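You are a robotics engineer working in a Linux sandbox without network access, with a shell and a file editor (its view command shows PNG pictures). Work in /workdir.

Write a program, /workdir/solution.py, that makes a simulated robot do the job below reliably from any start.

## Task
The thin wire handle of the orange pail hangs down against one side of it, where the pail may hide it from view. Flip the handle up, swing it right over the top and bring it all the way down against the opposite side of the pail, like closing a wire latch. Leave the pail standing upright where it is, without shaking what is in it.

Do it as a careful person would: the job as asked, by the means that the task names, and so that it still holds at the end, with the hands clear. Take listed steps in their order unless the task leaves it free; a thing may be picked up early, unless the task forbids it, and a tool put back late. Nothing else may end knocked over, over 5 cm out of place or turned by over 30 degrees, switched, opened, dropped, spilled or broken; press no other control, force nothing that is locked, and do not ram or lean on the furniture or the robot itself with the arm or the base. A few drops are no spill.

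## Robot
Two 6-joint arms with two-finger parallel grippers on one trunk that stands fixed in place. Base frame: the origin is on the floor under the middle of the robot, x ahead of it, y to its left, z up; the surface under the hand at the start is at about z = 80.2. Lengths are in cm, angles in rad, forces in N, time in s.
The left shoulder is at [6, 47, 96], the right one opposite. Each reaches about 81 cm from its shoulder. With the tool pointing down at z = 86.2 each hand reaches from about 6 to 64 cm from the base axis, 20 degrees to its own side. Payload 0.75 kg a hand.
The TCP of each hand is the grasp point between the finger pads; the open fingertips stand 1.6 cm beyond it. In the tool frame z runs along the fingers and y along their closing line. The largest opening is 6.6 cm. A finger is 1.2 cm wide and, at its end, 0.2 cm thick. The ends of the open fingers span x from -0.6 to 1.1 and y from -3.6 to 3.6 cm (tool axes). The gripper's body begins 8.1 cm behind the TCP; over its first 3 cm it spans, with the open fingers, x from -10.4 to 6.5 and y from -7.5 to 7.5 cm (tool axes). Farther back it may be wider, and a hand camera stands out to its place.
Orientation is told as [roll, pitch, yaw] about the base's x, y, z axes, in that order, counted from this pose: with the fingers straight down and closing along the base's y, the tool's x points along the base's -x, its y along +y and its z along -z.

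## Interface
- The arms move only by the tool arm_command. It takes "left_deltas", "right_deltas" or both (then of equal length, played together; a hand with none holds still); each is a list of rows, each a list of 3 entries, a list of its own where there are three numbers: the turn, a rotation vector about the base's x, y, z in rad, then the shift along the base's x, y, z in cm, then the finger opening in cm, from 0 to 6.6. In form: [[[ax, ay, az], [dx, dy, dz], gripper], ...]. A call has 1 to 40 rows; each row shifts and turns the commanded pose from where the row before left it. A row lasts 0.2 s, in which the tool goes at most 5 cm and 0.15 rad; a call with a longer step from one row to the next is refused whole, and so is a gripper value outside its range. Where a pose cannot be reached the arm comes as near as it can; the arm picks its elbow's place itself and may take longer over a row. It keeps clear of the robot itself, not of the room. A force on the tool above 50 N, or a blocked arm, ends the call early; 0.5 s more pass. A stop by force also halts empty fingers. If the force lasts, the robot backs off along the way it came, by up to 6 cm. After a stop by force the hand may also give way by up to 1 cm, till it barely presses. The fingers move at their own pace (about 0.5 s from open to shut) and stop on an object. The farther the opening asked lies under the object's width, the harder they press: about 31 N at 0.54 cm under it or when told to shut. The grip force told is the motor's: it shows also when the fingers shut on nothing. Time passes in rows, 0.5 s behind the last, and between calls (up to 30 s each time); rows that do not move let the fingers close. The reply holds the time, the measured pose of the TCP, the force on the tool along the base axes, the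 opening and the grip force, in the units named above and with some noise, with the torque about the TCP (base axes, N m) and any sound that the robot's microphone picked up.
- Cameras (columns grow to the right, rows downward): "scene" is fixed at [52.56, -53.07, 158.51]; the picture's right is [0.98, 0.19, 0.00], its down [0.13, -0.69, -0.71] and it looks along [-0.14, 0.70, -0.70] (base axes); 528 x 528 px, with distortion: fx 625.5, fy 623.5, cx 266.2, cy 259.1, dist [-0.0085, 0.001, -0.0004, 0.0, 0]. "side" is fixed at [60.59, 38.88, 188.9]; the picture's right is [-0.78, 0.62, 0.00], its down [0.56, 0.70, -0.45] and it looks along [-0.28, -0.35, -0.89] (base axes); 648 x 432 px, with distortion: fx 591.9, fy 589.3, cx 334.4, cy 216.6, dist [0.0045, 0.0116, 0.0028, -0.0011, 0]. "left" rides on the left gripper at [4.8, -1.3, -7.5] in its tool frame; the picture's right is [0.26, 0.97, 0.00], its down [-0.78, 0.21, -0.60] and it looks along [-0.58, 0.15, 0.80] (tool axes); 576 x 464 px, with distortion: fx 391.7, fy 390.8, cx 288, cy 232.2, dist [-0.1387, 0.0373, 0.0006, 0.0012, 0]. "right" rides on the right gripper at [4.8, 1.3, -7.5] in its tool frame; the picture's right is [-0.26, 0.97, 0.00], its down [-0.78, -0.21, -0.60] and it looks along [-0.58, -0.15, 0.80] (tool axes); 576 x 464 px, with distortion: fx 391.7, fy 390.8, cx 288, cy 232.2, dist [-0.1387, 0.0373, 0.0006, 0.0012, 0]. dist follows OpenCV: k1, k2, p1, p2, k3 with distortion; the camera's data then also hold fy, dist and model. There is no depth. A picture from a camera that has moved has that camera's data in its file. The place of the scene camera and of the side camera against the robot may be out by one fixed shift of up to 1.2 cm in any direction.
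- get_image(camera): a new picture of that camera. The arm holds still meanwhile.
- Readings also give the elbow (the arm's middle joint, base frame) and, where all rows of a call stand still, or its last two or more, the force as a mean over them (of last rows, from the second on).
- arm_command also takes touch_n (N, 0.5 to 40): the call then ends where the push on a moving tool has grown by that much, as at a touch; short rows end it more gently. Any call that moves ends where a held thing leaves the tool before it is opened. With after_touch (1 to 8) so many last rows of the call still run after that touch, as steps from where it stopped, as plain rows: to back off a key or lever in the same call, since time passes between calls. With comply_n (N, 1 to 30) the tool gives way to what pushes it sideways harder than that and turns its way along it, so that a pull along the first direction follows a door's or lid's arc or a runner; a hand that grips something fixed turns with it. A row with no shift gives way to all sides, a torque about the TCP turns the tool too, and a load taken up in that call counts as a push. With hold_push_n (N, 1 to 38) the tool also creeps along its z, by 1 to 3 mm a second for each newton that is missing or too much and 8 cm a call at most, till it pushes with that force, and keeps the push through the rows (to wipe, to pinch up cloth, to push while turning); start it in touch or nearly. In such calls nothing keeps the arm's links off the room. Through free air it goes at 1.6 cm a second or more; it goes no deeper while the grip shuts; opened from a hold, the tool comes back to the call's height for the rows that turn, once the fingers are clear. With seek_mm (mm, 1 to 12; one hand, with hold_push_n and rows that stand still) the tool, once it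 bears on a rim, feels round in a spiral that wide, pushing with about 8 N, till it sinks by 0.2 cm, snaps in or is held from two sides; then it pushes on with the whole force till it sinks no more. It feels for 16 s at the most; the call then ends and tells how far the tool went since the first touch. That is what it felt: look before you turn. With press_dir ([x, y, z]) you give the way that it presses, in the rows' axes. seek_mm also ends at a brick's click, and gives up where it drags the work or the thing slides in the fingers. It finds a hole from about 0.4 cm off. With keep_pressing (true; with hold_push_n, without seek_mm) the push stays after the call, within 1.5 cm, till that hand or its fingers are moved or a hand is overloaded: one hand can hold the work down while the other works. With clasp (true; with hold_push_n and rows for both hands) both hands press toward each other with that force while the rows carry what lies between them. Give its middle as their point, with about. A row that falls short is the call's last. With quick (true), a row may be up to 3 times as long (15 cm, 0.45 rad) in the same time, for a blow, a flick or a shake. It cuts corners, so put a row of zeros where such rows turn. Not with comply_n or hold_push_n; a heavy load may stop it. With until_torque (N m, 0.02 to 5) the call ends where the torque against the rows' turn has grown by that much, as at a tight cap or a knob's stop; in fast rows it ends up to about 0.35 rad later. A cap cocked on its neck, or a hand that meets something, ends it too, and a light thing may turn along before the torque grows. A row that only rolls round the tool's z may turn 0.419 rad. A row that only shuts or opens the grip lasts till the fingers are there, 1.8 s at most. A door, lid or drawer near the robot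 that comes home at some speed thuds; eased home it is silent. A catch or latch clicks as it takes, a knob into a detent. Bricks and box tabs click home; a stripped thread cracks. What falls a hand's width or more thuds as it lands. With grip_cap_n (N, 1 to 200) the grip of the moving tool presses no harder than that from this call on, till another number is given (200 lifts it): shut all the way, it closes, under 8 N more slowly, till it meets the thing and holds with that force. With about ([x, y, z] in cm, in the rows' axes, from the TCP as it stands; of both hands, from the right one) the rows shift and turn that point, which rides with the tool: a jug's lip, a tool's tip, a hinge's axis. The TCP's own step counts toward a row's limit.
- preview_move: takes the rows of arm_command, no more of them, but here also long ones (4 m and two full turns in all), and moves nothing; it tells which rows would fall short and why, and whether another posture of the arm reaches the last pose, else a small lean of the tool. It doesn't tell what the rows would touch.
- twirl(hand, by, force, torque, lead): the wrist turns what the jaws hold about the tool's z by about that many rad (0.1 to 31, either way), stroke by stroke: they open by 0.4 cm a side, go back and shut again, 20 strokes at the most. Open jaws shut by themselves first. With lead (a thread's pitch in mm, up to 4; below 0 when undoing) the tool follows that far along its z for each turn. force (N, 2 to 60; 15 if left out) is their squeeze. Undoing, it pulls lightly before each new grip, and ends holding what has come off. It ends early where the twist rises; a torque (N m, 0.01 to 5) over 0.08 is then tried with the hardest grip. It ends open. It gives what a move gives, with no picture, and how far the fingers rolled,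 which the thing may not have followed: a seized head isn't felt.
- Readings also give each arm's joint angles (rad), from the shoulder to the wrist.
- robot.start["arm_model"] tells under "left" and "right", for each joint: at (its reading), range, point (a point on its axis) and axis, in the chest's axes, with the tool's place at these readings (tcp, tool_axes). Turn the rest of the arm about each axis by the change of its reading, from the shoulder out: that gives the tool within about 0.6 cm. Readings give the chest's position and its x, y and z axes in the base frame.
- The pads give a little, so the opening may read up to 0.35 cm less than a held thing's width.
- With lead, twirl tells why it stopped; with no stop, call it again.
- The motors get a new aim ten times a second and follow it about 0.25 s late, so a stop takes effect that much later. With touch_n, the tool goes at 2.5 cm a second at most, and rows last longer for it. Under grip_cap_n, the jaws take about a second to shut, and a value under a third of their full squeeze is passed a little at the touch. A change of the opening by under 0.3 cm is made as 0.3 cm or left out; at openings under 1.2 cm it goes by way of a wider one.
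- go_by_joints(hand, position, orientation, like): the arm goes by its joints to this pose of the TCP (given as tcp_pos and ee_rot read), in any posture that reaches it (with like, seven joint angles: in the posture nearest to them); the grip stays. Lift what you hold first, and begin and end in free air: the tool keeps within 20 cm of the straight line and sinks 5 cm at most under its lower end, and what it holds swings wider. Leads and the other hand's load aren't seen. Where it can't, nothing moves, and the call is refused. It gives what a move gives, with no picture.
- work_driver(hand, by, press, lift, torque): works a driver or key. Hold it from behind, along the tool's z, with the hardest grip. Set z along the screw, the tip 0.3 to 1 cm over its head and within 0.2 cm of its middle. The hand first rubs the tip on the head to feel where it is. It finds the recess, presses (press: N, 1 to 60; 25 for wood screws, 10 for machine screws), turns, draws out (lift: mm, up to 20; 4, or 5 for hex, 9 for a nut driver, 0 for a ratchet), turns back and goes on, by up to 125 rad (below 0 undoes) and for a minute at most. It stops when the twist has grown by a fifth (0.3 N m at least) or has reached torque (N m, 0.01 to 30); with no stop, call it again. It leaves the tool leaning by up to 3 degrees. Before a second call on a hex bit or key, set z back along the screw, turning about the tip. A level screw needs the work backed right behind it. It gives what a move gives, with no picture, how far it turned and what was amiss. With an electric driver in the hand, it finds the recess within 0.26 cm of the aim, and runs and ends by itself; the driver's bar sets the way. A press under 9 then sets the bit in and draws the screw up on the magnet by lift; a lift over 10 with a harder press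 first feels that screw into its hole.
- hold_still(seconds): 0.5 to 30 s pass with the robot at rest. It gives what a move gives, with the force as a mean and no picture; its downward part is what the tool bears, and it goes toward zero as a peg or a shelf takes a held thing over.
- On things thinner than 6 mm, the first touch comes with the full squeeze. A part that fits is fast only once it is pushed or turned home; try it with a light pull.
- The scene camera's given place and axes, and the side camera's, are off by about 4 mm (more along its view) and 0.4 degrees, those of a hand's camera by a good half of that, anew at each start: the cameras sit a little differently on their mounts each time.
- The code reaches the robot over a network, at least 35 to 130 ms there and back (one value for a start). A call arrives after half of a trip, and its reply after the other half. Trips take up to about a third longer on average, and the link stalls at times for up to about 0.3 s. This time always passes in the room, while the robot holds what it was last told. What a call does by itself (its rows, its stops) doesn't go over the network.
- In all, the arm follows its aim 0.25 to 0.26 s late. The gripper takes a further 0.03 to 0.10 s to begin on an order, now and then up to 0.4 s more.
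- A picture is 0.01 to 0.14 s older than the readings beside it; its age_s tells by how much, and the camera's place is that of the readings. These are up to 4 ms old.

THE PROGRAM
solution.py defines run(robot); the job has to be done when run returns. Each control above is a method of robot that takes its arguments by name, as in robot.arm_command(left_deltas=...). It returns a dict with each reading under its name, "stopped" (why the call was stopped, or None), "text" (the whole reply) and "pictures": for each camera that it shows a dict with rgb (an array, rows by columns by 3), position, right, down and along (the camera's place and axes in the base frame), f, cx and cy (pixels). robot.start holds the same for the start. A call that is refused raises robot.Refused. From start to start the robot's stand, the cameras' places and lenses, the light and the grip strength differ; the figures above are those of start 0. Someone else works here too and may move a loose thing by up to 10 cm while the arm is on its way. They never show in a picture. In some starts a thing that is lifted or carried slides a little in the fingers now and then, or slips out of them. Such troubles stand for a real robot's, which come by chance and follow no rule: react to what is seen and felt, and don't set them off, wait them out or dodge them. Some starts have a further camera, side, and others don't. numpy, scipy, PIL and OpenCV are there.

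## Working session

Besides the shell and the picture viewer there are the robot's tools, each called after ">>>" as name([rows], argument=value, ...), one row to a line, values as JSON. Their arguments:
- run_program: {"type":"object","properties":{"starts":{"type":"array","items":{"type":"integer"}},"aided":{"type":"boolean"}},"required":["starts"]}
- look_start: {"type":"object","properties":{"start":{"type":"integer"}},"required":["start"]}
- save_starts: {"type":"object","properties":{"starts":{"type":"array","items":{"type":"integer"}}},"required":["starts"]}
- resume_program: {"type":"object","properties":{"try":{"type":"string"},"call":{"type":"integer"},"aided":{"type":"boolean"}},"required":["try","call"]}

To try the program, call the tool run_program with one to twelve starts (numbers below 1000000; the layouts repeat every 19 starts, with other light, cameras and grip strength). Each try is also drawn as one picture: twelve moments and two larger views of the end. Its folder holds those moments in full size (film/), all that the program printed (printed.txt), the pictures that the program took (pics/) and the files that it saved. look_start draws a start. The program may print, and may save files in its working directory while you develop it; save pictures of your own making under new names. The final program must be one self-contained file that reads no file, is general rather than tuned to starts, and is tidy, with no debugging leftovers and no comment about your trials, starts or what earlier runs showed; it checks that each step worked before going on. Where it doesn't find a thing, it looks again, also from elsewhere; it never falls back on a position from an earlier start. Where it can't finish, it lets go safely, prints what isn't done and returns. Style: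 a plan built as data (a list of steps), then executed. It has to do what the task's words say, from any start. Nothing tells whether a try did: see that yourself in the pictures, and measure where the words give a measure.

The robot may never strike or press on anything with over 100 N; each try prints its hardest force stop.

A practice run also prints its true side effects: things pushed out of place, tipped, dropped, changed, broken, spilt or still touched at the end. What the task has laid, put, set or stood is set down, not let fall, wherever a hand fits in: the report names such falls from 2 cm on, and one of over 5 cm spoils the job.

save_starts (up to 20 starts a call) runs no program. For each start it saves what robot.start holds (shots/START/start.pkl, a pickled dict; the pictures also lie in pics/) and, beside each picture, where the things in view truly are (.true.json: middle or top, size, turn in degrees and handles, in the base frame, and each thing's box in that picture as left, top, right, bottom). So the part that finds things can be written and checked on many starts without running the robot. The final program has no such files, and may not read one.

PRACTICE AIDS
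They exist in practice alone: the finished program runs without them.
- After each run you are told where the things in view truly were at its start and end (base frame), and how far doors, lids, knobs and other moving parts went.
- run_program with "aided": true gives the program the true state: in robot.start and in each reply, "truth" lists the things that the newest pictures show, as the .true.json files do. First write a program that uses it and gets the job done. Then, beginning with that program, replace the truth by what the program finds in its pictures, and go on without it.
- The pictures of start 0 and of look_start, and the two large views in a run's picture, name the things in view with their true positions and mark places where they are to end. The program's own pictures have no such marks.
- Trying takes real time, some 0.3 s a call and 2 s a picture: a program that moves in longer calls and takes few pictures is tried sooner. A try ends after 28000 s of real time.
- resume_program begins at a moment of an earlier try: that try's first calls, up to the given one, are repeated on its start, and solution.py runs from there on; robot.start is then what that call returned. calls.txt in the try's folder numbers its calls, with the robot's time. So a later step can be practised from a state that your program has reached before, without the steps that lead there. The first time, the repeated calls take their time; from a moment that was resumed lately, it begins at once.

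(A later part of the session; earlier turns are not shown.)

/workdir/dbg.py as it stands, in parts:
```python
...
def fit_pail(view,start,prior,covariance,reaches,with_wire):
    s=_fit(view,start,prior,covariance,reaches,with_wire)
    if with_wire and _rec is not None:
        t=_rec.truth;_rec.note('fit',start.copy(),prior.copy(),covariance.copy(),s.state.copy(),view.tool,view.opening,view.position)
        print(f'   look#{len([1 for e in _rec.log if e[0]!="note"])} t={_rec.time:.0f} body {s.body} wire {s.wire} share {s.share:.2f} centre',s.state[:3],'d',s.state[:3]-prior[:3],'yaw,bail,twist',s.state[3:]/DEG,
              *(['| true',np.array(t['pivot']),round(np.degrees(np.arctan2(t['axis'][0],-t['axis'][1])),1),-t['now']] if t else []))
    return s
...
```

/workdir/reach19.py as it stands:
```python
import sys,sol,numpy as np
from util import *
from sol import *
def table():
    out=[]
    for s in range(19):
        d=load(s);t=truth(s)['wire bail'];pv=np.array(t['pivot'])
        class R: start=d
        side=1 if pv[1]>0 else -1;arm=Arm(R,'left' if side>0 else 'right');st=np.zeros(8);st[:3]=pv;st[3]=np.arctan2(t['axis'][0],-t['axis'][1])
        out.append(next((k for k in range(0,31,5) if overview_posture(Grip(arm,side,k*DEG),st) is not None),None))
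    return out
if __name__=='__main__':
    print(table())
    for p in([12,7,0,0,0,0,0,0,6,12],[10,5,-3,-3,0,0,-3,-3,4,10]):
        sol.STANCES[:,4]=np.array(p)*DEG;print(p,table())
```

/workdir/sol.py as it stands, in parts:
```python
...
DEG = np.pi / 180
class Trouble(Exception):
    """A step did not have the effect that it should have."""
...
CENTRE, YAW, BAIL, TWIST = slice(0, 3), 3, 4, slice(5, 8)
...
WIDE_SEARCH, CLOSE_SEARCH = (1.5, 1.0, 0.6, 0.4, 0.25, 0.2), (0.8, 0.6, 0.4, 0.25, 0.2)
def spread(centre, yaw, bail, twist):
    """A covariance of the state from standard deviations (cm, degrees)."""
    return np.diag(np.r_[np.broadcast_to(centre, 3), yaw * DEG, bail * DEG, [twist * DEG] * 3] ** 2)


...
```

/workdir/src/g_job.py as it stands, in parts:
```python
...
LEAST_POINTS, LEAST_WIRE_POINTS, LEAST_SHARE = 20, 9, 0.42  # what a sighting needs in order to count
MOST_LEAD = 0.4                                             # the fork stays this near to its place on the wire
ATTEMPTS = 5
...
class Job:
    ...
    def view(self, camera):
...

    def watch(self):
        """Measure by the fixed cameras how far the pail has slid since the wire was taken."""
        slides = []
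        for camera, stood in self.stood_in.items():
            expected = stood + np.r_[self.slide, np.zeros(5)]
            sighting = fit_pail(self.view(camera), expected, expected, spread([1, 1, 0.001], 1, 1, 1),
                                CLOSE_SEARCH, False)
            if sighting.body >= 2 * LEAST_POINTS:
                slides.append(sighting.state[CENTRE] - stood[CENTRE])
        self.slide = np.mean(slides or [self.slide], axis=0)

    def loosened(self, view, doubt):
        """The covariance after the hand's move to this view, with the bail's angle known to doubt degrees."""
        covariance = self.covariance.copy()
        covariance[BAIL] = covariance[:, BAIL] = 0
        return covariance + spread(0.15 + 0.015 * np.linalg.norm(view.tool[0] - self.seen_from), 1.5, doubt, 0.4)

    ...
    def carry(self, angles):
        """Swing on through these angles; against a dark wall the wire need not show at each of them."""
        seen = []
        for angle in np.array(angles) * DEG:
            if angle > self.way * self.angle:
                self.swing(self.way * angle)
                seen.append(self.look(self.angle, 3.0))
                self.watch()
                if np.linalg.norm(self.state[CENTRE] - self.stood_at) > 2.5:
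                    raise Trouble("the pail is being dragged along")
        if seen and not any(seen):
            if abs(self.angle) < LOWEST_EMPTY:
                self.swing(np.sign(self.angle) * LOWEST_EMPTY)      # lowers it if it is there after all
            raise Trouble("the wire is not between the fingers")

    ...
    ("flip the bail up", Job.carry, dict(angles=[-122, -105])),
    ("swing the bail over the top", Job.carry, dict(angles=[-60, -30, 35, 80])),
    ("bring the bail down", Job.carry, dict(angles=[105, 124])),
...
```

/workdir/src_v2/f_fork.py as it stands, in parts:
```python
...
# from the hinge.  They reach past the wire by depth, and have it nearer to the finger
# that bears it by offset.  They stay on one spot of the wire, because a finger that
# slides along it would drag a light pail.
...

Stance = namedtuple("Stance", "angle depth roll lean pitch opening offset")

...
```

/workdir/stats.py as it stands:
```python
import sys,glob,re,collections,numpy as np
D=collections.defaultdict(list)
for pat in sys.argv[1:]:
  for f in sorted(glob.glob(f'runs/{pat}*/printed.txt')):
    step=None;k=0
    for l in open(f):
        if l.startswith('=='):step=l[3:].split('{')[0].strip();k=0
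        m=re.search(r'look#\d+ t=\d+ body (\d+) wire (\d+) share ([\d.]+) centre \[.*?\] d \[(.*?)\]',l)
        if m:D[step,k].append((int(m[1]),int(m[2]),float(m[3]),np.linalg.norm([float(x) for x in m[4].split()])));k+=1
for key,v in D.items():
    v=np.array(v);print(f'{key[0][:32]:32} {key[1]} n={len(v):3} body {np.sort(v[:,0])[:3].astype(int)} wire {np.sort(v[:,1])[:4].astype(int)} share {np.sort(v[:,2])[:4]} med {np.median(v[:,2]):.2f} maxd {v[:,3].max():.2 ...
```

```bash
cd /workdir && python3 - <<'EOF'
p='src/f_fork.py';s=open(p).read()
a=s.index("# that bears it by offset.");b=s.index("Stance = namedtuple")
s=s[:a]+'''# that bears it by offset.  So as not to shove a light pail, they stay on one spot of
# the wire, and lie nearly level where it weighs most on them.

HOLD_PHASE = 30.7 * DEG
STANCES = np.array([
    # angle depth  roll  lean pitch opening offset  (degrees, cm)
    [-139,   0.8,  -125,   -5,   11,    2.6,  -0.9],
    [-125,   1.0,  -116,   -5,    6,    2.4,  -0.8],
    [-90,    1.0,   -86,    0,    2,    2.0,  -0.7],
    [-45,    1.0,   -43,    4,    8,    1.6,  -0.5],
    [-12,    1.0,   -12,    8,   11,    1.3,  -0.3],
    [12,     1.0,    11,   10,   11,    1.3,   0.3],
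    [45,     1.0,    42,   13,    8,    1.6,   0.5],
    [90,     1.05,   86,   15,    1,    2.0,   0.6],
    [125,    1.0,   107,   15,    5,    2.5,   0.6],
    [139,    0.85,  111,   15,   10,    2.7,   0.65],
]) * [DEG, 1, DEG, DEG, DEG, 1, 1]

'''+s[b:]
open(p,'w').write(s)
p='src/g_job.py';s=open(p).read()
def rep(a,b):
    global s
    assert s.count(a)==1,a
    s=s.replace(a,b)
a=s.index("    def watch(self):");b=s.index("    def loosened(")
s=s[:a]+'''    def watch(self):
        """Measure how far the pail has slid since the wire was taken, by the fixed cameras if they see it."""
        slides = []
        for camera, stood in self.stood_in.items():
            expected = stood + np.r_[self.slide, np.zeros(5)]
            sighting = fit_pail(self.view(camera), expected, expected, spread([1, 1, 0.001], 1, 1, 1),
                                WIDE_SEARCH, False)
            if sighting.body >= 3 * LEAST_POINTS:
                slides.append(sighting.state[CENTRE] - stood[CENTRE])
        self.slide = np.mean(slides or [self.state[CENTRE] - self.stood_at], axis=0) * (X + Y)
        if np.linalg.norm(self.slide) > MOST_SLIDE:
            raise Trouble("the pail is being dragged along")

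'''+s[b:]
rep('''                if np.linalg.norm(self.state[CENTRE] - self.stood_at) > 2.5:
                    raise Trouble("the pail is being dragged along")
''','')
rep("MOST_LEAD = 0.4 ","MOST_SLIDE = 3.0                                            # a pail that goes farther has caught on the hand\nMOST_LEAD = 0.4 ")
rep("[-60, -30, 35, 80]","[-50, -25, 35, 80]")
open(p,'w').write(s)
EOF
python3 mk.py dbg.py && python3 reach19.py | head -1 && python3 path_eval.py | head -34
```

```text
[0, 0, 0, 0, 0, 0, 10, 0, 0, 0, 0, 0, 0, 0, 0, 0, 0, 0, 0]
extra 0
 139 | clear  0.98 hold  1.42 blocks  115.2.. 129.5 | clear  0.78 hold  0.69 blocks  139.9.. 150.9 | body  4.9 table  4.5
 135 | clear  1.19 hold  1.37 blocks  111.7.. 125.0 | clear  0.94 hold  0.76 blocks  136.1.. 146.8 | body  4.9 table  4.6
 130 | clear  1.43 hold  1.32 blocks  107.2.. 119.7 | clear  1.15 hold  0.85 blocks  131.2.. 142.4 | body  4.9 table  4.8
 122 | clear  1.72 hold  1.25 blocks   99.9.. 111.3 | clear  1.48 hold  0.95 blocks  123.4.. 134.7 | body  4.9 table  5.4
 115 | clear  1.48 hold  1.22 blocks   92.9.. 104.1 | clear  1.76 hold  0.98 blocks  116.4.. 127.9 | body  4.9 table  6.3
 103 | clear  1.50 hold  1.18 blocks   81.1..  92.5 | clear  2.05 hold  1.03 blocks  104.3.. 115.0 | body  4.9 table  8.0
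  90 | clear  1.39 hold  1.14 blocks   69.1..  80.7 | clear  1.63 hold  1.07 blocks   91.2.. 101.5 | body  4.9 table  9.5
  78 | clear  1.04 hold  1.25 blocks   56.7..  69.4 | clear  1.59 hold  1.04 blocks   79.2..  88.4 | body  5.1 table 11.1
  65 | clear  1.81 hold  1.34 blocks   43.3..  57.2 | clear  1.21 hold  1.01 blocks   65.9..  74.3 | body  5.5 table 13.2
  50 | clear  3.13 hold  1.39 blocks   28.8..  42.9 | clear  2.00 hold  1.00 blocks   50.5..  58.3 | body  6.2 table 14.4
  35 | clear  4.14 hold  1.37 blocks   15.6..  28.9 | clear  3.18 hold  1.00 blocks   35.3..  42.9 | body  7.1 table 14.8
   0 | clear  4.89 hold  1.19 blocks  -12.3..  -2.7 | clear  4.91 hold  0.98 blocks    3.2..  10.0 | body  8.6 table 15.7
 -45 | clear  2.37 hold  1.09 blocks  -53.6.. -45.7 | clear  3.58 hold  1.13 blocks  -37.7.. -28.9 | body  8.3 table 14.8
 -60 | clear  1.18 hold  1.08 blocks  -68.7.. -60.7 | clear  2.34 hold  1.17 blocks  -51.8.. -42.4 | body  7.9 table 14.0
 -75 | clear  1.32 hold  1.09 blocks  -83.8.. -75.7 | clear  1.13 hold  1.17 blocks  -65.9.. -56.4 | body  7.5 table 11.8
 -90 | clear  1.51 hold  1.09 blocks  -98.9.. -90.6 | clear  1.27 hold  1.14 blocks  -79.9.. -70.5 | body  7.3 table  9.8
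-103 | clear  1.85 hold  1.07 blocks -112.3..-103.7 | clear  1.44 hold  1.20 blocks  -92.1.. -82.0 | body  6.8 table  8.1
-115 | clear  1.67 hold  1.05 blocks -125.2..-115.8 | clear  1.44 hold  1.23 blocks -103.3.. -92.6 | body  6.4 table  6.5
-122 | clear  1.40 hold  1.04 blocks -132.4..-122.9 | clear  1.78 hold  1.24 blocks -109.8.. -99.2 | body  6.2 table  5.7
-130 | clear  1.10 hold  0.96 blocks -140.1..-130.7 | clear  1.57 hold  1.25 blocks -117.0..-105.7 | body  5.9 table  5.2
-135 | clear  0.91 hold  0.89 blocks -145.2..-135.7 | clear  1.40 hold  1.26 blocks -121.4..-110.0 | body  5.7 table  5.0
-139 | clear  0.76 hold  0.83 blocks -148.7..-139.5 | clear  1.24 hold  1.27 blocks -124.9..-112.8 | body  5.6 table  5.0
extra 15
 139 | clear  1.26 hold  1.18 blocks  115.4.. 131.9 | clear  0.83 hold  0.69 blocks  139.2.. 153.4 | body  3.2 table  4.5
 135 | clear  1.47 hold  1.13 blocks  111.5.. 127.2 | clear  1.02 hold  0.75 blocks  135.4.. 150.1 | body  3.1 table  4.6
 130 | clear  1.71 hold  1.07 blocks  106.7.. 121.4 | clear  1.25 hold  0.81 blocks  130.5.. 145.8 | body  3.0 table  4.8
 122 | clear  1.87 hold  1.01 blocks   98.3.. 112.3 | clear  1.62 hold  0.88 blocks  122.8.. 139.0 | body  2.8 table  5.4
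 115 | clear  1.69 hold  1.02 blocks   91.0.. 104.8 | clear  1.93 hold  0.89 blocks  115.9.. 131.5 | body  2.7 table  6.3
 103 | clear  1.72 hold  1.02 blocks   77.9..  92.5 | clear  2.19 hold  0.90 blocks  104.1.. 118.3 | body  2.6 table  8.0
  90 | clear  1.55 hold  1.03 blocks   64.8..  80.9 | clear  1.84 hold  0.92 blocks   91.2.. 103.8 | body  2.6 table  9.5
  78 | clear  1.13 hold  1.24 blocks   49.9..  69.8 | clear  1.81 hold  0.89 blocks   79.2..  89.5 | body  3.1 table 11.1
  65 | clear  1.76 hold  1.40 blocks   36.0..  57.4 | clear  1.40 hold  0.87 blocks   65.2..  74.3 | body  3.9 table 13.2
  50 | clear  3.05 hold  1.49 blocks   22.5..  43.2 | clear  2.05 hold  0.87 blocks   49.6..  58.1 | body  4.9 table 14.1
```

>>> run_program(starts=[203,109,5011,777019,6,1], aided=true)

```text
start 203: the program ran to its end; ended at 112 s after 95 calls; force stops 0; side effects: none; picture: runs/025_start203/film.png
truly, at the start (base frame, cm): wire bail middle [54.5, -1.1, 91.1], turned to -139.0 degrees (shut 139.0, open 0.0); old toothbrush middle [49.1, 58.9, 81.5], turned -5.0 degrees; wire brush middle [57.4, -51.1, 82.7], turned -18.0 degrees
truly, at the end (base frame, cm): wire bail middle [42.9, 0.1, 91.1], turned to 139.0 degrees (shut 139.0, open 0.0); old toothbrush middle [49.1, 58.9, 81.5], turned -5.0 degrees; wire brush middle [57.4, -51.1, 82.7], turned -18.0 degrees
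truly, parts that move: wire bail turns from 139 (shut) to 0 (open) degrees: -139 at the start, -139 to 139 on the way, 139 at the end
0.7, [-0.71, 0.85]), ('side', 133, 0.79, [-0.71, 0.84])]
   look#79 t=87 body 78 wire 25 share 0.90 centre [48.22 -0.44 96.66] d [-0.24  0.09 -0.01] yaw,bail,twist [  -3.42 -128.46   -2.18    0.99   -0.71] | true [48.2 -0.2 97.2] -2.9 -128.7
         slide [-0.93  0.93] true [-0.9  0.9] [('scene', 159, 0.7, [-0.92, 0.93]), ('side', 131, 0.79, [-0.94, 0.93])]
== lay the bail against the wall {'angles': [141]}
   look#84 t=90 body 93 wire 24 share 0.90 centre [48.23 -0.48 96.69] d [ 0.01 -0.04  0.04] yaw,bail,twist [  -4.09 -138.95   -2.16    0.94   -0.74] | true [48.2 -0.2 97.2] -3.4 -139.0
         slide [-0.95  0.93] true [-0.9  0.9] [('scene', 155, 0.68, [-0.95, 0.93]), ('side', 129, 0.78, [-0.96, 0.93])]
== draw the fingers out {}
   look#89 t=94 body 109 wire 25 share 0.80 centre [48.26 -0.38 96.74] d [0.03 0.09 0.04] yaw,bail,twist [  -3.48 -138.88   -2.1     0.79   -1.24] | true [48.2 -0.2 97.2] -3.4 -139.0
      reach [0.82]
The bail lies against the opposite side of the pail.
..................................................................................................................................................................................................................................................................................................................................................................................................................................................................................................................................................................................................................................................................................................................................................................................................................................................................................................................................................................................................................................................................................................................................................................................................................................................................................................................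..........................................................................................................................................................................................................................................

start 109: the program ran to its end; ended at 112 s after 95 calls; force stops 0; side effects: none; picture: runs/025_start109/film.png
truly, at the start (base frame, cm): wire bail middle [63.1, -14.7, 89.5], turned to -139.0 degrees (shut 139.0, open 0.0); vice jaw middle [32.9, 70.2, 86.1], slid to 0.0 (shut 0.0, open 8.0); vice screw bar middle [25.5, 70.8, 83.7], turned to 0.0 degrees (shut 0.0, open 200.0); paint pail middle [57.8, -14.3, 88.6], turned -95.0 degrees
truly, at the end (base frame, cm): wire bail middle [52.6, -13.7, 89.5], turned to 139.0 degrees (shut 139.0, open 0.0); vice jaw middle [32.9, 70.2, 86.1], slid to 0.0 (shut 0.0, open 8.0); vice screw bar middle [25.5, 70.8, 83.7], turned to 0.0 degrees (shut 0.0, open 200.0); paint pail middle [57.9, -14.1, 88.6], turned -93.0 degrees
truly, parts that move: wire bail turns from 139 (shut) to 0 (open) degrees: -139 at the start, -139 to 139 on the way, 139 at the end; vice jaw slides from 0 (shut) to 80 (open) mm: 0 at the start, 0 to 0 on the way, 0 at the end; vice screw bar turns from 0 (shut) to 200 (open) degrees: 0 at the start, 0 to 0 on the way, 0 at the end
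scene', 181, 0.65, [0.07, 0.25]), ('side', 146, 0.67, [0.08, 0.25])]
   look#79 t=88 body 75 wire 29 share 0.85 centre [ 59.25 -15.3   96.32] d [0.01 0.14 0.  ] yaw,bail,twist [  -4.64 -124.51    2.06   -1.95   -1.94] | true [ 57.9 -14.1  95.6] -3.4 -124.4
         slide [0.08 0.24] true [0.1 0.2] [('scene', 183, 0.66, [0.07, 0.24]), ('side', 146, 0.67, [0.08, 0.24])]
== lay the bail against the wall {'angles': [141]}
   look#84 t=91 body 86 wire 32 share 0.85 centre [ 59.11 -15.15  96.4 ] d [-0.14  0.15  0.08] yaw,bail,twist [  -4.06 -139.02    2.22   -2.03   -1.94] | true [ 57.9 -14.1  95.6] -3.4 -139.0
         slide [0.07 0.24] true [0.1 0.2] [('scene', 184, 0.66, [0.07, 0.24]), ('side', 141, 0.65, [0.07, 0.24])]
== draw the fingers out {}
   look#89 t=96 body 103 wire 27 share 0.76 centre [ 59.11 -15.07  96.37] d [ 0.    0.08 -0.03] yaw,bail,twist [  -3.96 -139.02    2.31   -2.44   -2.06] | true [ 57.9 -14.1  95.6] -3.4 -139.0
The bail lies against the opposite side of the pail.
.........................................................................................................................................................................................................................................................................................................................................................................................................................................................................................................................................................................................................................................................................................................................................................................................................................................................................................................................................................................................................................................................................................................................................................................................................................................................................................................................................................................................................................................................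...................................................................................................

start 5011: the program ran to its end; ended at 111 s after 95 calls; force stops 0; side effects: none; picture: runs/025_start5011/film.png
truly, at the start (base frame, cm): wire bail middle [63.1, -14.7, 89.5], turned to -139.0 degrees (shut 139.0, open 0.0); vice jaw middle [32.9, 70.2, 86.1], slid to 0.0 (shut 0.0, open 8.0); paint pail middle [57.8, -14.3, 88.6], turned -95.0 degrees; vice screw bar middle [25.5, 70.8, 83.7], turned to 0.0 degrees (shut 0.0, open 200.0)
truly, at the end (base frame, cm): wire bail middle [52.5, -13.8, 89.5], turned to 139.0 degrees (shut 139.0, open 0.0); vice jaw middle [32.9, 70.2, 86.1], slid to 0.0 (shut 0.0, open 8.0); paint pail middle [57.8, -14.3, 88.6], turned -95.0 degrees; vice screw bar middle [25.5, 70.8, 83.7], turned to 0.0 degrees (shut 0.0, open 200.0)
truly, parts that move: wire bail turns from 139 (shut) to 0 (open) degrees: -139 at the start, -139 to 139 on the way, 139 at the end; vice jaw slides from 0 (shut) to 80 (open) mm: 0 at the start, 0 to 0 on the way, 0 at the end; vice screw bar turns from 0 (shut) to 200 (open) degrees: 0 at the start, 0 to 0 on the way, 0 at the end
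 -0.] true [0. 0.] [('scene', 147, 0.69, [0.0, -0.0]), ('side', 99, 0.45, [-0.0, 0.0])]
   look#79 t=87 body 52 wire 27 share 0.63 centre [ 59.19 -15.61  96.36] d [0.04 0.11 0.02] yaw,bail,twist [  -6.47 -125.5     1.78   -2.19   -1.65] | true [ 57.8 -14.3  95.6] -5.1 -125.6
         slide [0. 0.] true [0. 0.] [('scene', 146, 0.69, [0.0, -0.0]), ('side', 98, 0.45, [0.0, 0.0])]
== lay the bail against the wall {'angles': [141]}
   look#84 t=90 body 64 wire 29 share 0.75 centre [ 59.09 -15.46  96.39] d [-0.1   0.15  0.03] yaw,bail,twist [  -6.17 -139.04    1.86   -2.23   -1.67] | true [ 57.8 -14.3  95.6] -5.1 -139.0
         slide [-0. -0.] true [0. 0.] [('scene', 149, 0.7, [-0.0, -0.0]), ('side', 103, 0.47, [-0.0, -0.0])]
== draw the fingers out {}
   look#89 t=94 body 97 wire 23 share 0.76 centre [ 59.1  -15.44  96.4 ] d [0.01 0.02 0.01] yaw,bail,twist [  -5.77 -138.99    1.93   -2.82   -1.84] | true [ 57.8 -14.3  95.6] -5.1 -139.0
The bail lies against the opposite side of the pail.
.........................................................................................................................................................................................................................................................................................................................................................................................................................................................................................................................................................................................................................................................................................................................................................................................................................................................................................................................................................................................................................................................................................................................................................................................................................................................................................................................................................................................................................................................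...................................................................................................

start 777019: the program ran to its end; ended at 113 s after 95 calls; force stops 0; side effects: none; picture: runs/025_start777019/film.png
truly, at the start (base frame, cm): wire bail middle [63.1, -14.7, 89.5], turned to -139.0 degrees (shut 139.0, open 0.0); vice jaw middle [32.9, 70.2, 86.1], slid to 0.0 (shut 0.0, open 8.0); vice screw bar middle [25.5, 70.8, 83.7], turned to 0.0 degrees (shut 0.0, open 200.0); paint pail middle [57.8, -14.3, 88.6], turned -95.0 degrees
truly, at the end (base frame, cm): wire bail middle [52.5, -13.8, 89.5], turned to 139.0 degrees (shut 139.0, open 0.0); vice jaw middle [32.9, 70.2, 86.1], slid to 0.0 (shut 0.0, open 8.0); vice screw bar middle [25.5, 70.8, 83.7], turned to 0.0 degrees (shut 0.0, open 200.0)
truly, parts that move: wire bail turns from 139 (shut) to 0 (open) degrees: -139 at the start, -139 to 139 on the way, 139 at the end; vice jaw slides from 0 (shut) to 80 (open) mm: 0 at the start, 0 to 0 on the way, 0 at the end; vice screw bar turns from 0 (shut) to 200 (open) degrees: 0 at the start, 0 to 0 on the way, 0 at the end
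, 128, 0.56, [-0.01, -0.01]), ('side', 89, 0.46, [-0.0, -0.01])]
   look#79 t=88 body 62 wire 26 share 0.73 centre [ 59.2  -15.62  96.31] d [ 0.01  0.11 -0.02] yaw,bail,twist [  -6.52 -125.05    1.64   -2.45   -1.62] | true [ 57.8 -14.3  95.6] -5.1 -125.0
         slide [-0.01 -0.01] true [0. 0.] [('scene', 125, 0.54, [-0.01, -0.01]), ('side', 91, 0.47, [-0.0, -0.0])]
== lay the bail against the wall {'angles': [141]}
   look#84 t=92 body 66 wire 32 share 0.81 centre [ 59.13 -15.53  96.35] d [-0.07  0.1   0.05] yaw,bail,twist [  -6.3  -138.96    1.68   -2.44   -1.64] | true [ 57.8 -14.3  95.6] -5.1 -139.0
         slide [-0.01 -0.01] true [0. 0.] [('scene', 124, 0.54, [-0.02, -0.01]), ('side', 88, 0.46, [-0.01, -0.01])]
== draw the fingers out {}
   look#89 t=96 body 101 wire 27 share 0.75 centre [ 59.14 -15.45  96.39] d [0.01 0.08 0.03] yaw,bail,twist [  -5.88 -138.98    1.66   -2.88   -1.83] | true [ 57.8 -14.3  95.6] -5.1 -139.0
The bail lies against the opposite side of the pail.
.........................................................................................................................................................................................................................................................................................................................................................................................................................................................................................................................................................................................................................................................................................................................................................................................................................................................................................................................................................................................................................................................................................................................................................................................................................................................................................................................................................................................................................................................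...................................................................................................

start 6: the program ran to its end; ended at 114 s after 95 calls; force stops 0; side effects: none; picture: runs/025_start6/film.png
truly, at the start (base frame, cm): wire bail middle [63.5, 11.0, 90.0], turned to -139.0 degrees (shut 139.0, open 0.0); paint pail middle [58.2, 11.3, 89.2], turned -94.0 degrees
truly, at the end (base frame, cm): wire bail middle [52.9, 11.6, 90.0], turned to 139.0 degrees (shut 139.0, open 0.0); paint pail middle [58.2, 11.3, 89.2], turned -94.0 degrees
truly, parts that move: wire bail turns from 139 (shut) to 0 (open) degrees: -139 at the start, -139 to 139 on the way, 139 at the end
  slide [-0.  0.] true [0. 0.] [('scene', 164, 0.75, [0.0, 0.0]), ('side', 120, 0.8, [-0.0, 0.0])]
   look#79 t=89 body 59 wire 28 share 0.77 centre [58.49 11.64 96.7 ] d [-0.03  0.03 -0.01] yaw,bail,twist [  -3.96 -125.17   -1.22    0.51   -0.47] | true [58.2 11.3 96.2] -3.4 -124.9
         slide [-0.  0.] true [0. 0.] [('scene', 164, 0.75, [0.0, 0.0]), ('side', 120, 0.8, [-0.0, 0.0])]
== lay the bail against the wall {'angles': [141]}
   look#84 t=92 body 50 wire 27 share 0.71 centre [58.47 11.58 96.68] d [-0.02 -0.06 -0.02] yaw,bail,twist [  -4.22 -139.07   -1.2     0.52   -0.43] | true [58.2 11.3 96.2] -3.4 -139.0
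         slide [-0.  0.] true [0. 0.] [('scene', 164, 0.75, [0.0, 0.0]), ('side', 120, 0.8, [-0.01, 0.0])]
== draw the fingers out {}
   look#89 t=97 body 104 wire 23 share 0.81 centre [58.45 11.63 96.72] d [-0.02  0.05  0.04] yaw,bail,twist [  -4.19 -138.85   -1.34    0.43   -0.65] | true [58.2 11.3 96.2] -3.4 -139.0
The bail lies against the opposite side of the pail.
............................................................................................................................................................................................................................................................................................................................................................................................................................................................................................................................................................................................................................................................................................................................................................................................................................................................................................................................................................................................................................................................................................................................................................................................................................................................................................................................................................................................................................................................................................................................................................

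start 1: the program ran to its end; ended at 114 s after 97 calls; force stops 0; side effects: none; picture: runs/025_start1/film.png
truly, at the start (base frame, cm): wire bail middle [64.7, -19.1, 90.7], turned to -139.0 degrees (shut 139.0, open 0.0); vice jaw middle [37.6, 66.8, 87.4], slid to 0.0 (shut 0.0, open 8.0); vice screw bar middle [30.1, 67.7, 85.0], turned to 0.0 degrees (shut 0.0, open 200.0)
truly, at the end (base frame, cm): wire bail middle [54.1, -17.8, 90.7], turned to 139.0 degrees (shut 139.0, open 0.0); vice jaw middle [37.6, 66.8, 87.4], slid to 0.0 (shut 0.0, open 8.0); vice screw bar middle [30.1, 67.7, 85.0], turned to 0.0 degrees (shut 0.0, open 200.0)
truly, parts that move: wire bail turns from 139 (shut) to 0 (open) degrees: -139 at the start, -139 to 139 on the way, 139 at the end; vice jaw slides from 0 (shut) to 80 (open) mm: 0 at the start, 0 to 0 on the way, 0 at the end; vice screw bar turns from 0 (shut) to 200 (open) degrees: 0 at the start, 0 to 0 on the way, 0 at the end
[0.0, 0.01]), ('side', 141, 0.6, [-0.0, -0.0])]
   look#81 t=90 body 75 wire 30 share 0.83 centre [ 59.04 -18.19  96.66] d [-0.05 -0.04 -0.  ] yaw,bail,twist [  -5.99 -125.54   -1.27   -3.83    0.88] | true [ 59.4 -18.5  96.9] -6.9 -125.4
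         slide [-0.    0.01] true [0. 0.] [('scene', 138, 0.72, [-0.0, 0.01]), ('side', 144, 0.62, [-0.0, 0.0])]
== lay the bail against the wall {'angles': [141]}
   look#86 t=93 body 85 wire 35 share 0.83 centre [ 59.03 -18.22  96.6 ] d [-0.01 -0.03 -0.05] yaw,bail,twist [  -5.98 -139.12   -1.2    -3.85    0.92] | true [ 59.4 -18.5  96.9] -6.9 -139.0
         slide [-0.01  0.01] true [0. 0.] [('scene', 137, 0.71, [-0.0, 0.01]), ('side', 141, 0.6, [-0.02, -0.0])]
== draw the fingers out {}
   look#91 t=98 body 109 wire 27 share 0.79 centre [ 59.01 -18.23  96.66] d [-0.02 -0.01  0.06] yaw,bail,twist [  -5.82 -138.85   -0.98   -3.97    1.08] | true [ 59.4 -18.5  96.9] -6.9 -139.0
      reach [0.48]
The bail lies against the opposite side of the pail.
............................................................................................................................................................................................................................................................................................................................................................................................................................................................................................................................................................................................................................................................................................................................................................................................................................................................................................................................................................................................................................................................................................................................................................................................................................................................................................................................................................................................................................................................................................................................................................
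```

```bash
cd /workdir && for d in runs/025*; do echo $d; grep -h "Could\|Trace\|Error" $d/printed.txt;  grep -h "slide" $d/printed.txt | tail -1; done; python3 stats.py 025
```

```text
runs/025_start1
         slide [-0.01  0.01] true [0. 0.] [('scene', 137, 0.71, [-0.0, 0.01]), ('side', 141, 0.6, [-0.02, -0.0])]
runs/025_start109
         slide [0.07 0.24] true [0.1 0.2] [('scene', 184, 0.66, [0.07, 0.24]), ('side', 141, 0.65, [0.07, 0.24])]
runs/025_start203
         slide [-0.95  0.93] true [-0.9  0.9] [('scene', 155, 0.68, [-0.95, 0.93]), ('side', 129, 0.78, [-0.96, 0.93])]
runs/025_start5011
         slide [-0. -0.] true [0. 0.] [('scene', 149, 0.7, [-0.0, -0.0]), ('side', 103, 0.47, [-0.0, -0.0])]
runs/025_start6
         slide [-0.  0.] true [0. 0.] [('scene', 164, 0.75, [0.0, 0.0]), ('side', 120, 0.8, [-0.01, 0.0])]
runs/025_start777019
         slide [-0.01 -0.01] true [0. 0.] [('scene', 124, 0.54, [-0.02, -0.01]), ('side', 88, 0.46, [-0.01, -0.01])]
move to the wire                 0 n=  6 body [77 77 80] wire [18 19 20 20] share [0.72 0.73 0.75 0.76] med 0.76 maxd 0.72
come nearer                      0 n=  6 body [65 69 70] wire [26 27 28 30] share [0.65 0.68 0.68 0.7 ] med 0.69 maxd 0.25
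rehearse the lift, to learn the  0 n=  6 body [56 58 60] wire [33 34 34 35] share [0.61 0.61 0.63 0.64] med 0.64 maxd 0.34
stop before the wire             0 n=  6 body [60 61 62] wire [26 29 31 34] share [0.61 0.61 0.65 0.67] med 0.66 maxd 0.19
take the wire between the finger 0 n=  6 body [28 32 33] wire [27 27 29 29] share [0.39 0.49 0.51 0.52] med 0.52 maxd 0.10
take the wire between the finger 1 n=  6 body [20 22 23] wire [19 26 27 28] share [0.32 0.43 0.46 0.48] med 0.47 maxd 0.07
flip the bail up                 0 n=  6 body [28 28 29] wire [22 26 27 29] share [0.44 0.47 0.57 0.78] med 0.68 maxd 0.12
flip the bail up                 1 n=  6 body [19 22 22] wire [24 24 28 29] share [0.51 0.59 0.68 0.69] med 0.69 maxd 0.10
swing the bail over the top      0 n=  6 body [ 9 30 30] wire [4 5 7 7] share [0.21 0.67 0.7  0.72] med 0.71 maxd 0.41
swing the bail over the top      1 n=  6 body [13 38 42] wire [ 4 12 12 13] share [0.22 0.69 0.71 0.78] med 0.74 maxd 0.31
swing the bail over the top      2 n=  6 body [64 64 67] wire [ 2 17 17 19] share [0.77 0.8  0.81 0.82] med 0.81 maxd 0.69
swing the bail over the top      3 n=  6 body [24 37 40] wire [13 13 15 15] share [0.34 0.51 0.55 0.59] med 0.57 maxd 0.42
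bring the bail down              0 n=  6 body [44 58 61] wire [15 18 18 23] share [0.51 0.69 0.73 0.76] med 0.74 maxd 0.38
bring the bail down              1 n=  6 body [52 59 62] wire [25 26 27 28] share [0.63 0.73 0.77 0.83] med 0.80 maxd 0.26
lay the bail against the wall    0 n=  6 body [50 64 66] wire [24 27 29 32] share [0.71 0.75 0.81 0.83] med 0.82 maxd 0.22
draw the fingers out             0 n=  6 body [ 97 101 103] wire [23 23 25 27] share [0.75 0.76 0.76 0.79] med 0.78 maxd 0.10
```

```bash
cd /workdir && for d in runs/025*; do echo $d; sed -n '/== swing/,/== bring the bail/p' $d/printed.txt | grep look | cut -c1-190; done
```

```text
runs/025_start1
   look#46 t=57 body 30 wire 5 share 0.70 centre [ 59.35 -18.15  96.54] d [ 0.21  0.17 -0.04] yaw,bail,twist [-7.11 49.62 -2.56 -3.58  0.23] | true [ 59.4 -18.5  96.9] -6.9 50.5
   look#52 t=62 body 52 wire 17 share 0.81 centre [ 59.31 -18.3   96.66] d [-0.03 -0.15  0.12] yaw,bail,twist [-5.83 25.34 -2.54 -3.08  0.18] | true [ 59.4 -18.5  96.9] -6.9 27.1
   look#62 t=74 body 70 wire 20 share 0.80 centre [ 59.04 -18.29  96.81] d [-0.28  0.01  0.14] yaw,bail,twist [ -6.25 -34.71  -2.06  -3.46   0.27] | true [ 59.4 -18.5  96.9] -6.9 -34.2
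   look#70 t=82 body 48 wire 15 share 0.59 centre [ 59.16 -18.12  96.64] d [ 0.12  0.18 -0.16] yaw,bail,twist [ -6.83 -79.87  -1.72  -3.73   0.85] | true [ 59.4 -18.5  96.9] -6.9 -79.0
runs/025_start109
   look#45 t=55 body 30 wire 7 share 0.67 centre [ 58.89 -15.47  96.78] d [-0.1   0.22  0.33] yaw,bail,twist [-4.36 50.23  1.3  -2.14 -1.35] | true [ 57.7 -14.1  95.6] -4.6 51.5
   look#51 t=60 body 47 wire 13 share 0.78 centre [ 58.8  -15.26  96.81] d [-0.08  0.2   0.03] yaw,bail,twist [-5.81 29.24  1.9  -1.58 -1.11] | true [ 57.6 -14.   95.6] -5.1 30.8
   look#60 t=71 body 67 wire 19 share 0.83 centre [ 58.65 -15.37  96.72] d [-0.16 -0.11 -0.09] yaw,bail,twist [ -7.03 -31.68   2.04  -1.68  -1.62] | true [ 57.6 -14.   95.6] -5.7 -31.3
   look#68 t=80 body 37 wire 15 share 0.51 centre [ 58.91 -15.52  96.48] d [ 0.26 -0.16 -0.24] yaw,bail,twist [ -6.76 -79.16   2.05  -1.81  -2.1 ] | true [ 57.6 -14.   95.6] -5.1 -77.9
runs/025_start203
   look#45 t=55 body 9 wire 21 share 0.21 centre [48.53 -1.35 96.72] d [-0.31  0.11  0.06] yaw,bail,twist [ 1.21 53.72 -1.82  1.14 -2.2 ] | true [48.6 -0.6 97.2] -1.1 56.1
   look#51 t=60 body 13 wire 4 share 0.22 centre [48.59 -1.57 96.69] d [ 0.06 -0.22 -0.04] yaw,bail,twist [ 1.39 24.43 -1.92  1.14 -2.36] | true [48.2 -0.3 97.2] -2.3 35.6
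   look#60 t=70 body 72 wire 2 share 0.82 centre [48.47 -0.73 97.02] d [-0.06  0.62  0.3 ] yaw,bail,twist [ -0.07 -34.42  -1.34   1.27  -0.76] | true [48.2 -0.3 97.2] -2.3 -28.7
   look#68 t=78 body 49 wire 18 share 0.61 centre [48.38 -0.72 96.78] d [-0.09  0.01 -0.24] yaw,bail,twist [ -0.02 -79.02  -1.54   1.22  -0.78] | true [48.4 -0.3 97.2] -1.1 -77.8
runs/025_start5011
   look#45 t=55 body 35 wire 7 share 0.73 centre [ 58.98 -15.66  96.69] d [0.09 0.07 0.25] yaw,bail,twist [-4.88 51.48  1.61 -2.51 -1.37] | true [ 57.8 -14.3  95.6] -5.1 52.8
   look#51 t=60 body 42 wire 12 share 0.71 centre [ 58.94 -15.62  96.8 ] d [-0.04  0.04  0.12] yaw,bail,twist [-5.39 27.62  1.89 -2.07 -1.22] | true [ 57.8 -14.3  95.6] -5.1 29.0
   look#60 t=70 body 64 wire 17 share 0.77 centre [ 58.86 -15.6   96.71] d [-0.07  0.02 -0.09] yaw,bail,twist [ -6.77 -33.72   1.91  -2.1   -1.24] | true [ 57.8 -14.3  95.6] -5.1 -33.7
   look#68 t=79 body 24 wire 16 share 0.34 centre [ 59.05 -15.76  96.46] d [ 0.19 -0.16 -0.25] yaw,bail,twist [ -6.52 -79.74   2.15  -2.12  -1.67] | true [ 57.8 -14.3  95.6] -5.1 -78.9
runs/025_start6
   look#45 t=56 body 31 wire 22 share 0.72 centre [58.6  11.64 96.69] d [0.11 0.02 0.05] yaw,bail,twist [-4.49 51.11 -0.7   0.02 -0.53] | true [58.2 11.3 96.2] -3.4 51.7
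   look#51 t=61 body 50 wire 27 share 0.93 centre [58.39 11.44 96.59] d [-0.22 -0.2  -0.1 ] yaw,bail,twist [-3.58 28.28 -0.97  0.31 -0.96] | true [58.2 11.3 96.2] -3.4 28.0
   look#60 t=72 body 72 wire 20 share 0.91 centre [58.37 11.52 96.68] d [-0.02  0.08  0.09] yaw,bail,twist [ -3.19 -35.89  -1.14   0.29  -0.68] | true [58.2 11.3 96.2] -3.4 -36.1
   look#68 t=80 body 49 wire 13 share 0.67 centre [58.49 11.58 96.69] d [0.12 0.05 0.01] yaw,bail,twist [ -3.32 -81.17  -1.3    0.42  -0.44] | true [58.2 11.3 96.2] -3.4 -81.2
runs/025_start777019
   look#45 t=56 body 32 wire 4 share 0.74 centre [ 58.92 -15.59  96.62] d [-0.01  0.15  0.15] yaw,bail,twist [-5.99 51.86  1.69 -2.58 -1.28] | true [ 57.8 -14.3  95.6] -5.1 52.7
   look#51 t=61 body 38 wire 12 share 0.69 centre [ 58.88 -15.64  96.77] d [-0.04 -0.05  0.15] yaw,bail,twist [-5.21 26.83  1.94 -2.13 -1.18] | true [ 57.8 -14.3  95.6] -5.1 28.2
   look#60 t=72 body 64 wire 17 share 0.81 centre [ 58.81 -15.58  96.61] d [-0.08  0.06 -0.16] yaw,bail,twist [ -6.62 -33.33   1.92  -2.    -1.04] | true [ 57.8 -14.3  95.6] -5.1 -33.9
   look#68 t=80 body 40 wire 13 share 0.55 centre [ 59.12 -15.78  96.4 ] d [ 0.31 -0.2  -0.21] yaw,bail,twist [ -6.2  -79.93   1.76  -2.21  -1.61] | true [ 57.8 -14.3  95.6] -5.1 -79.2
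```

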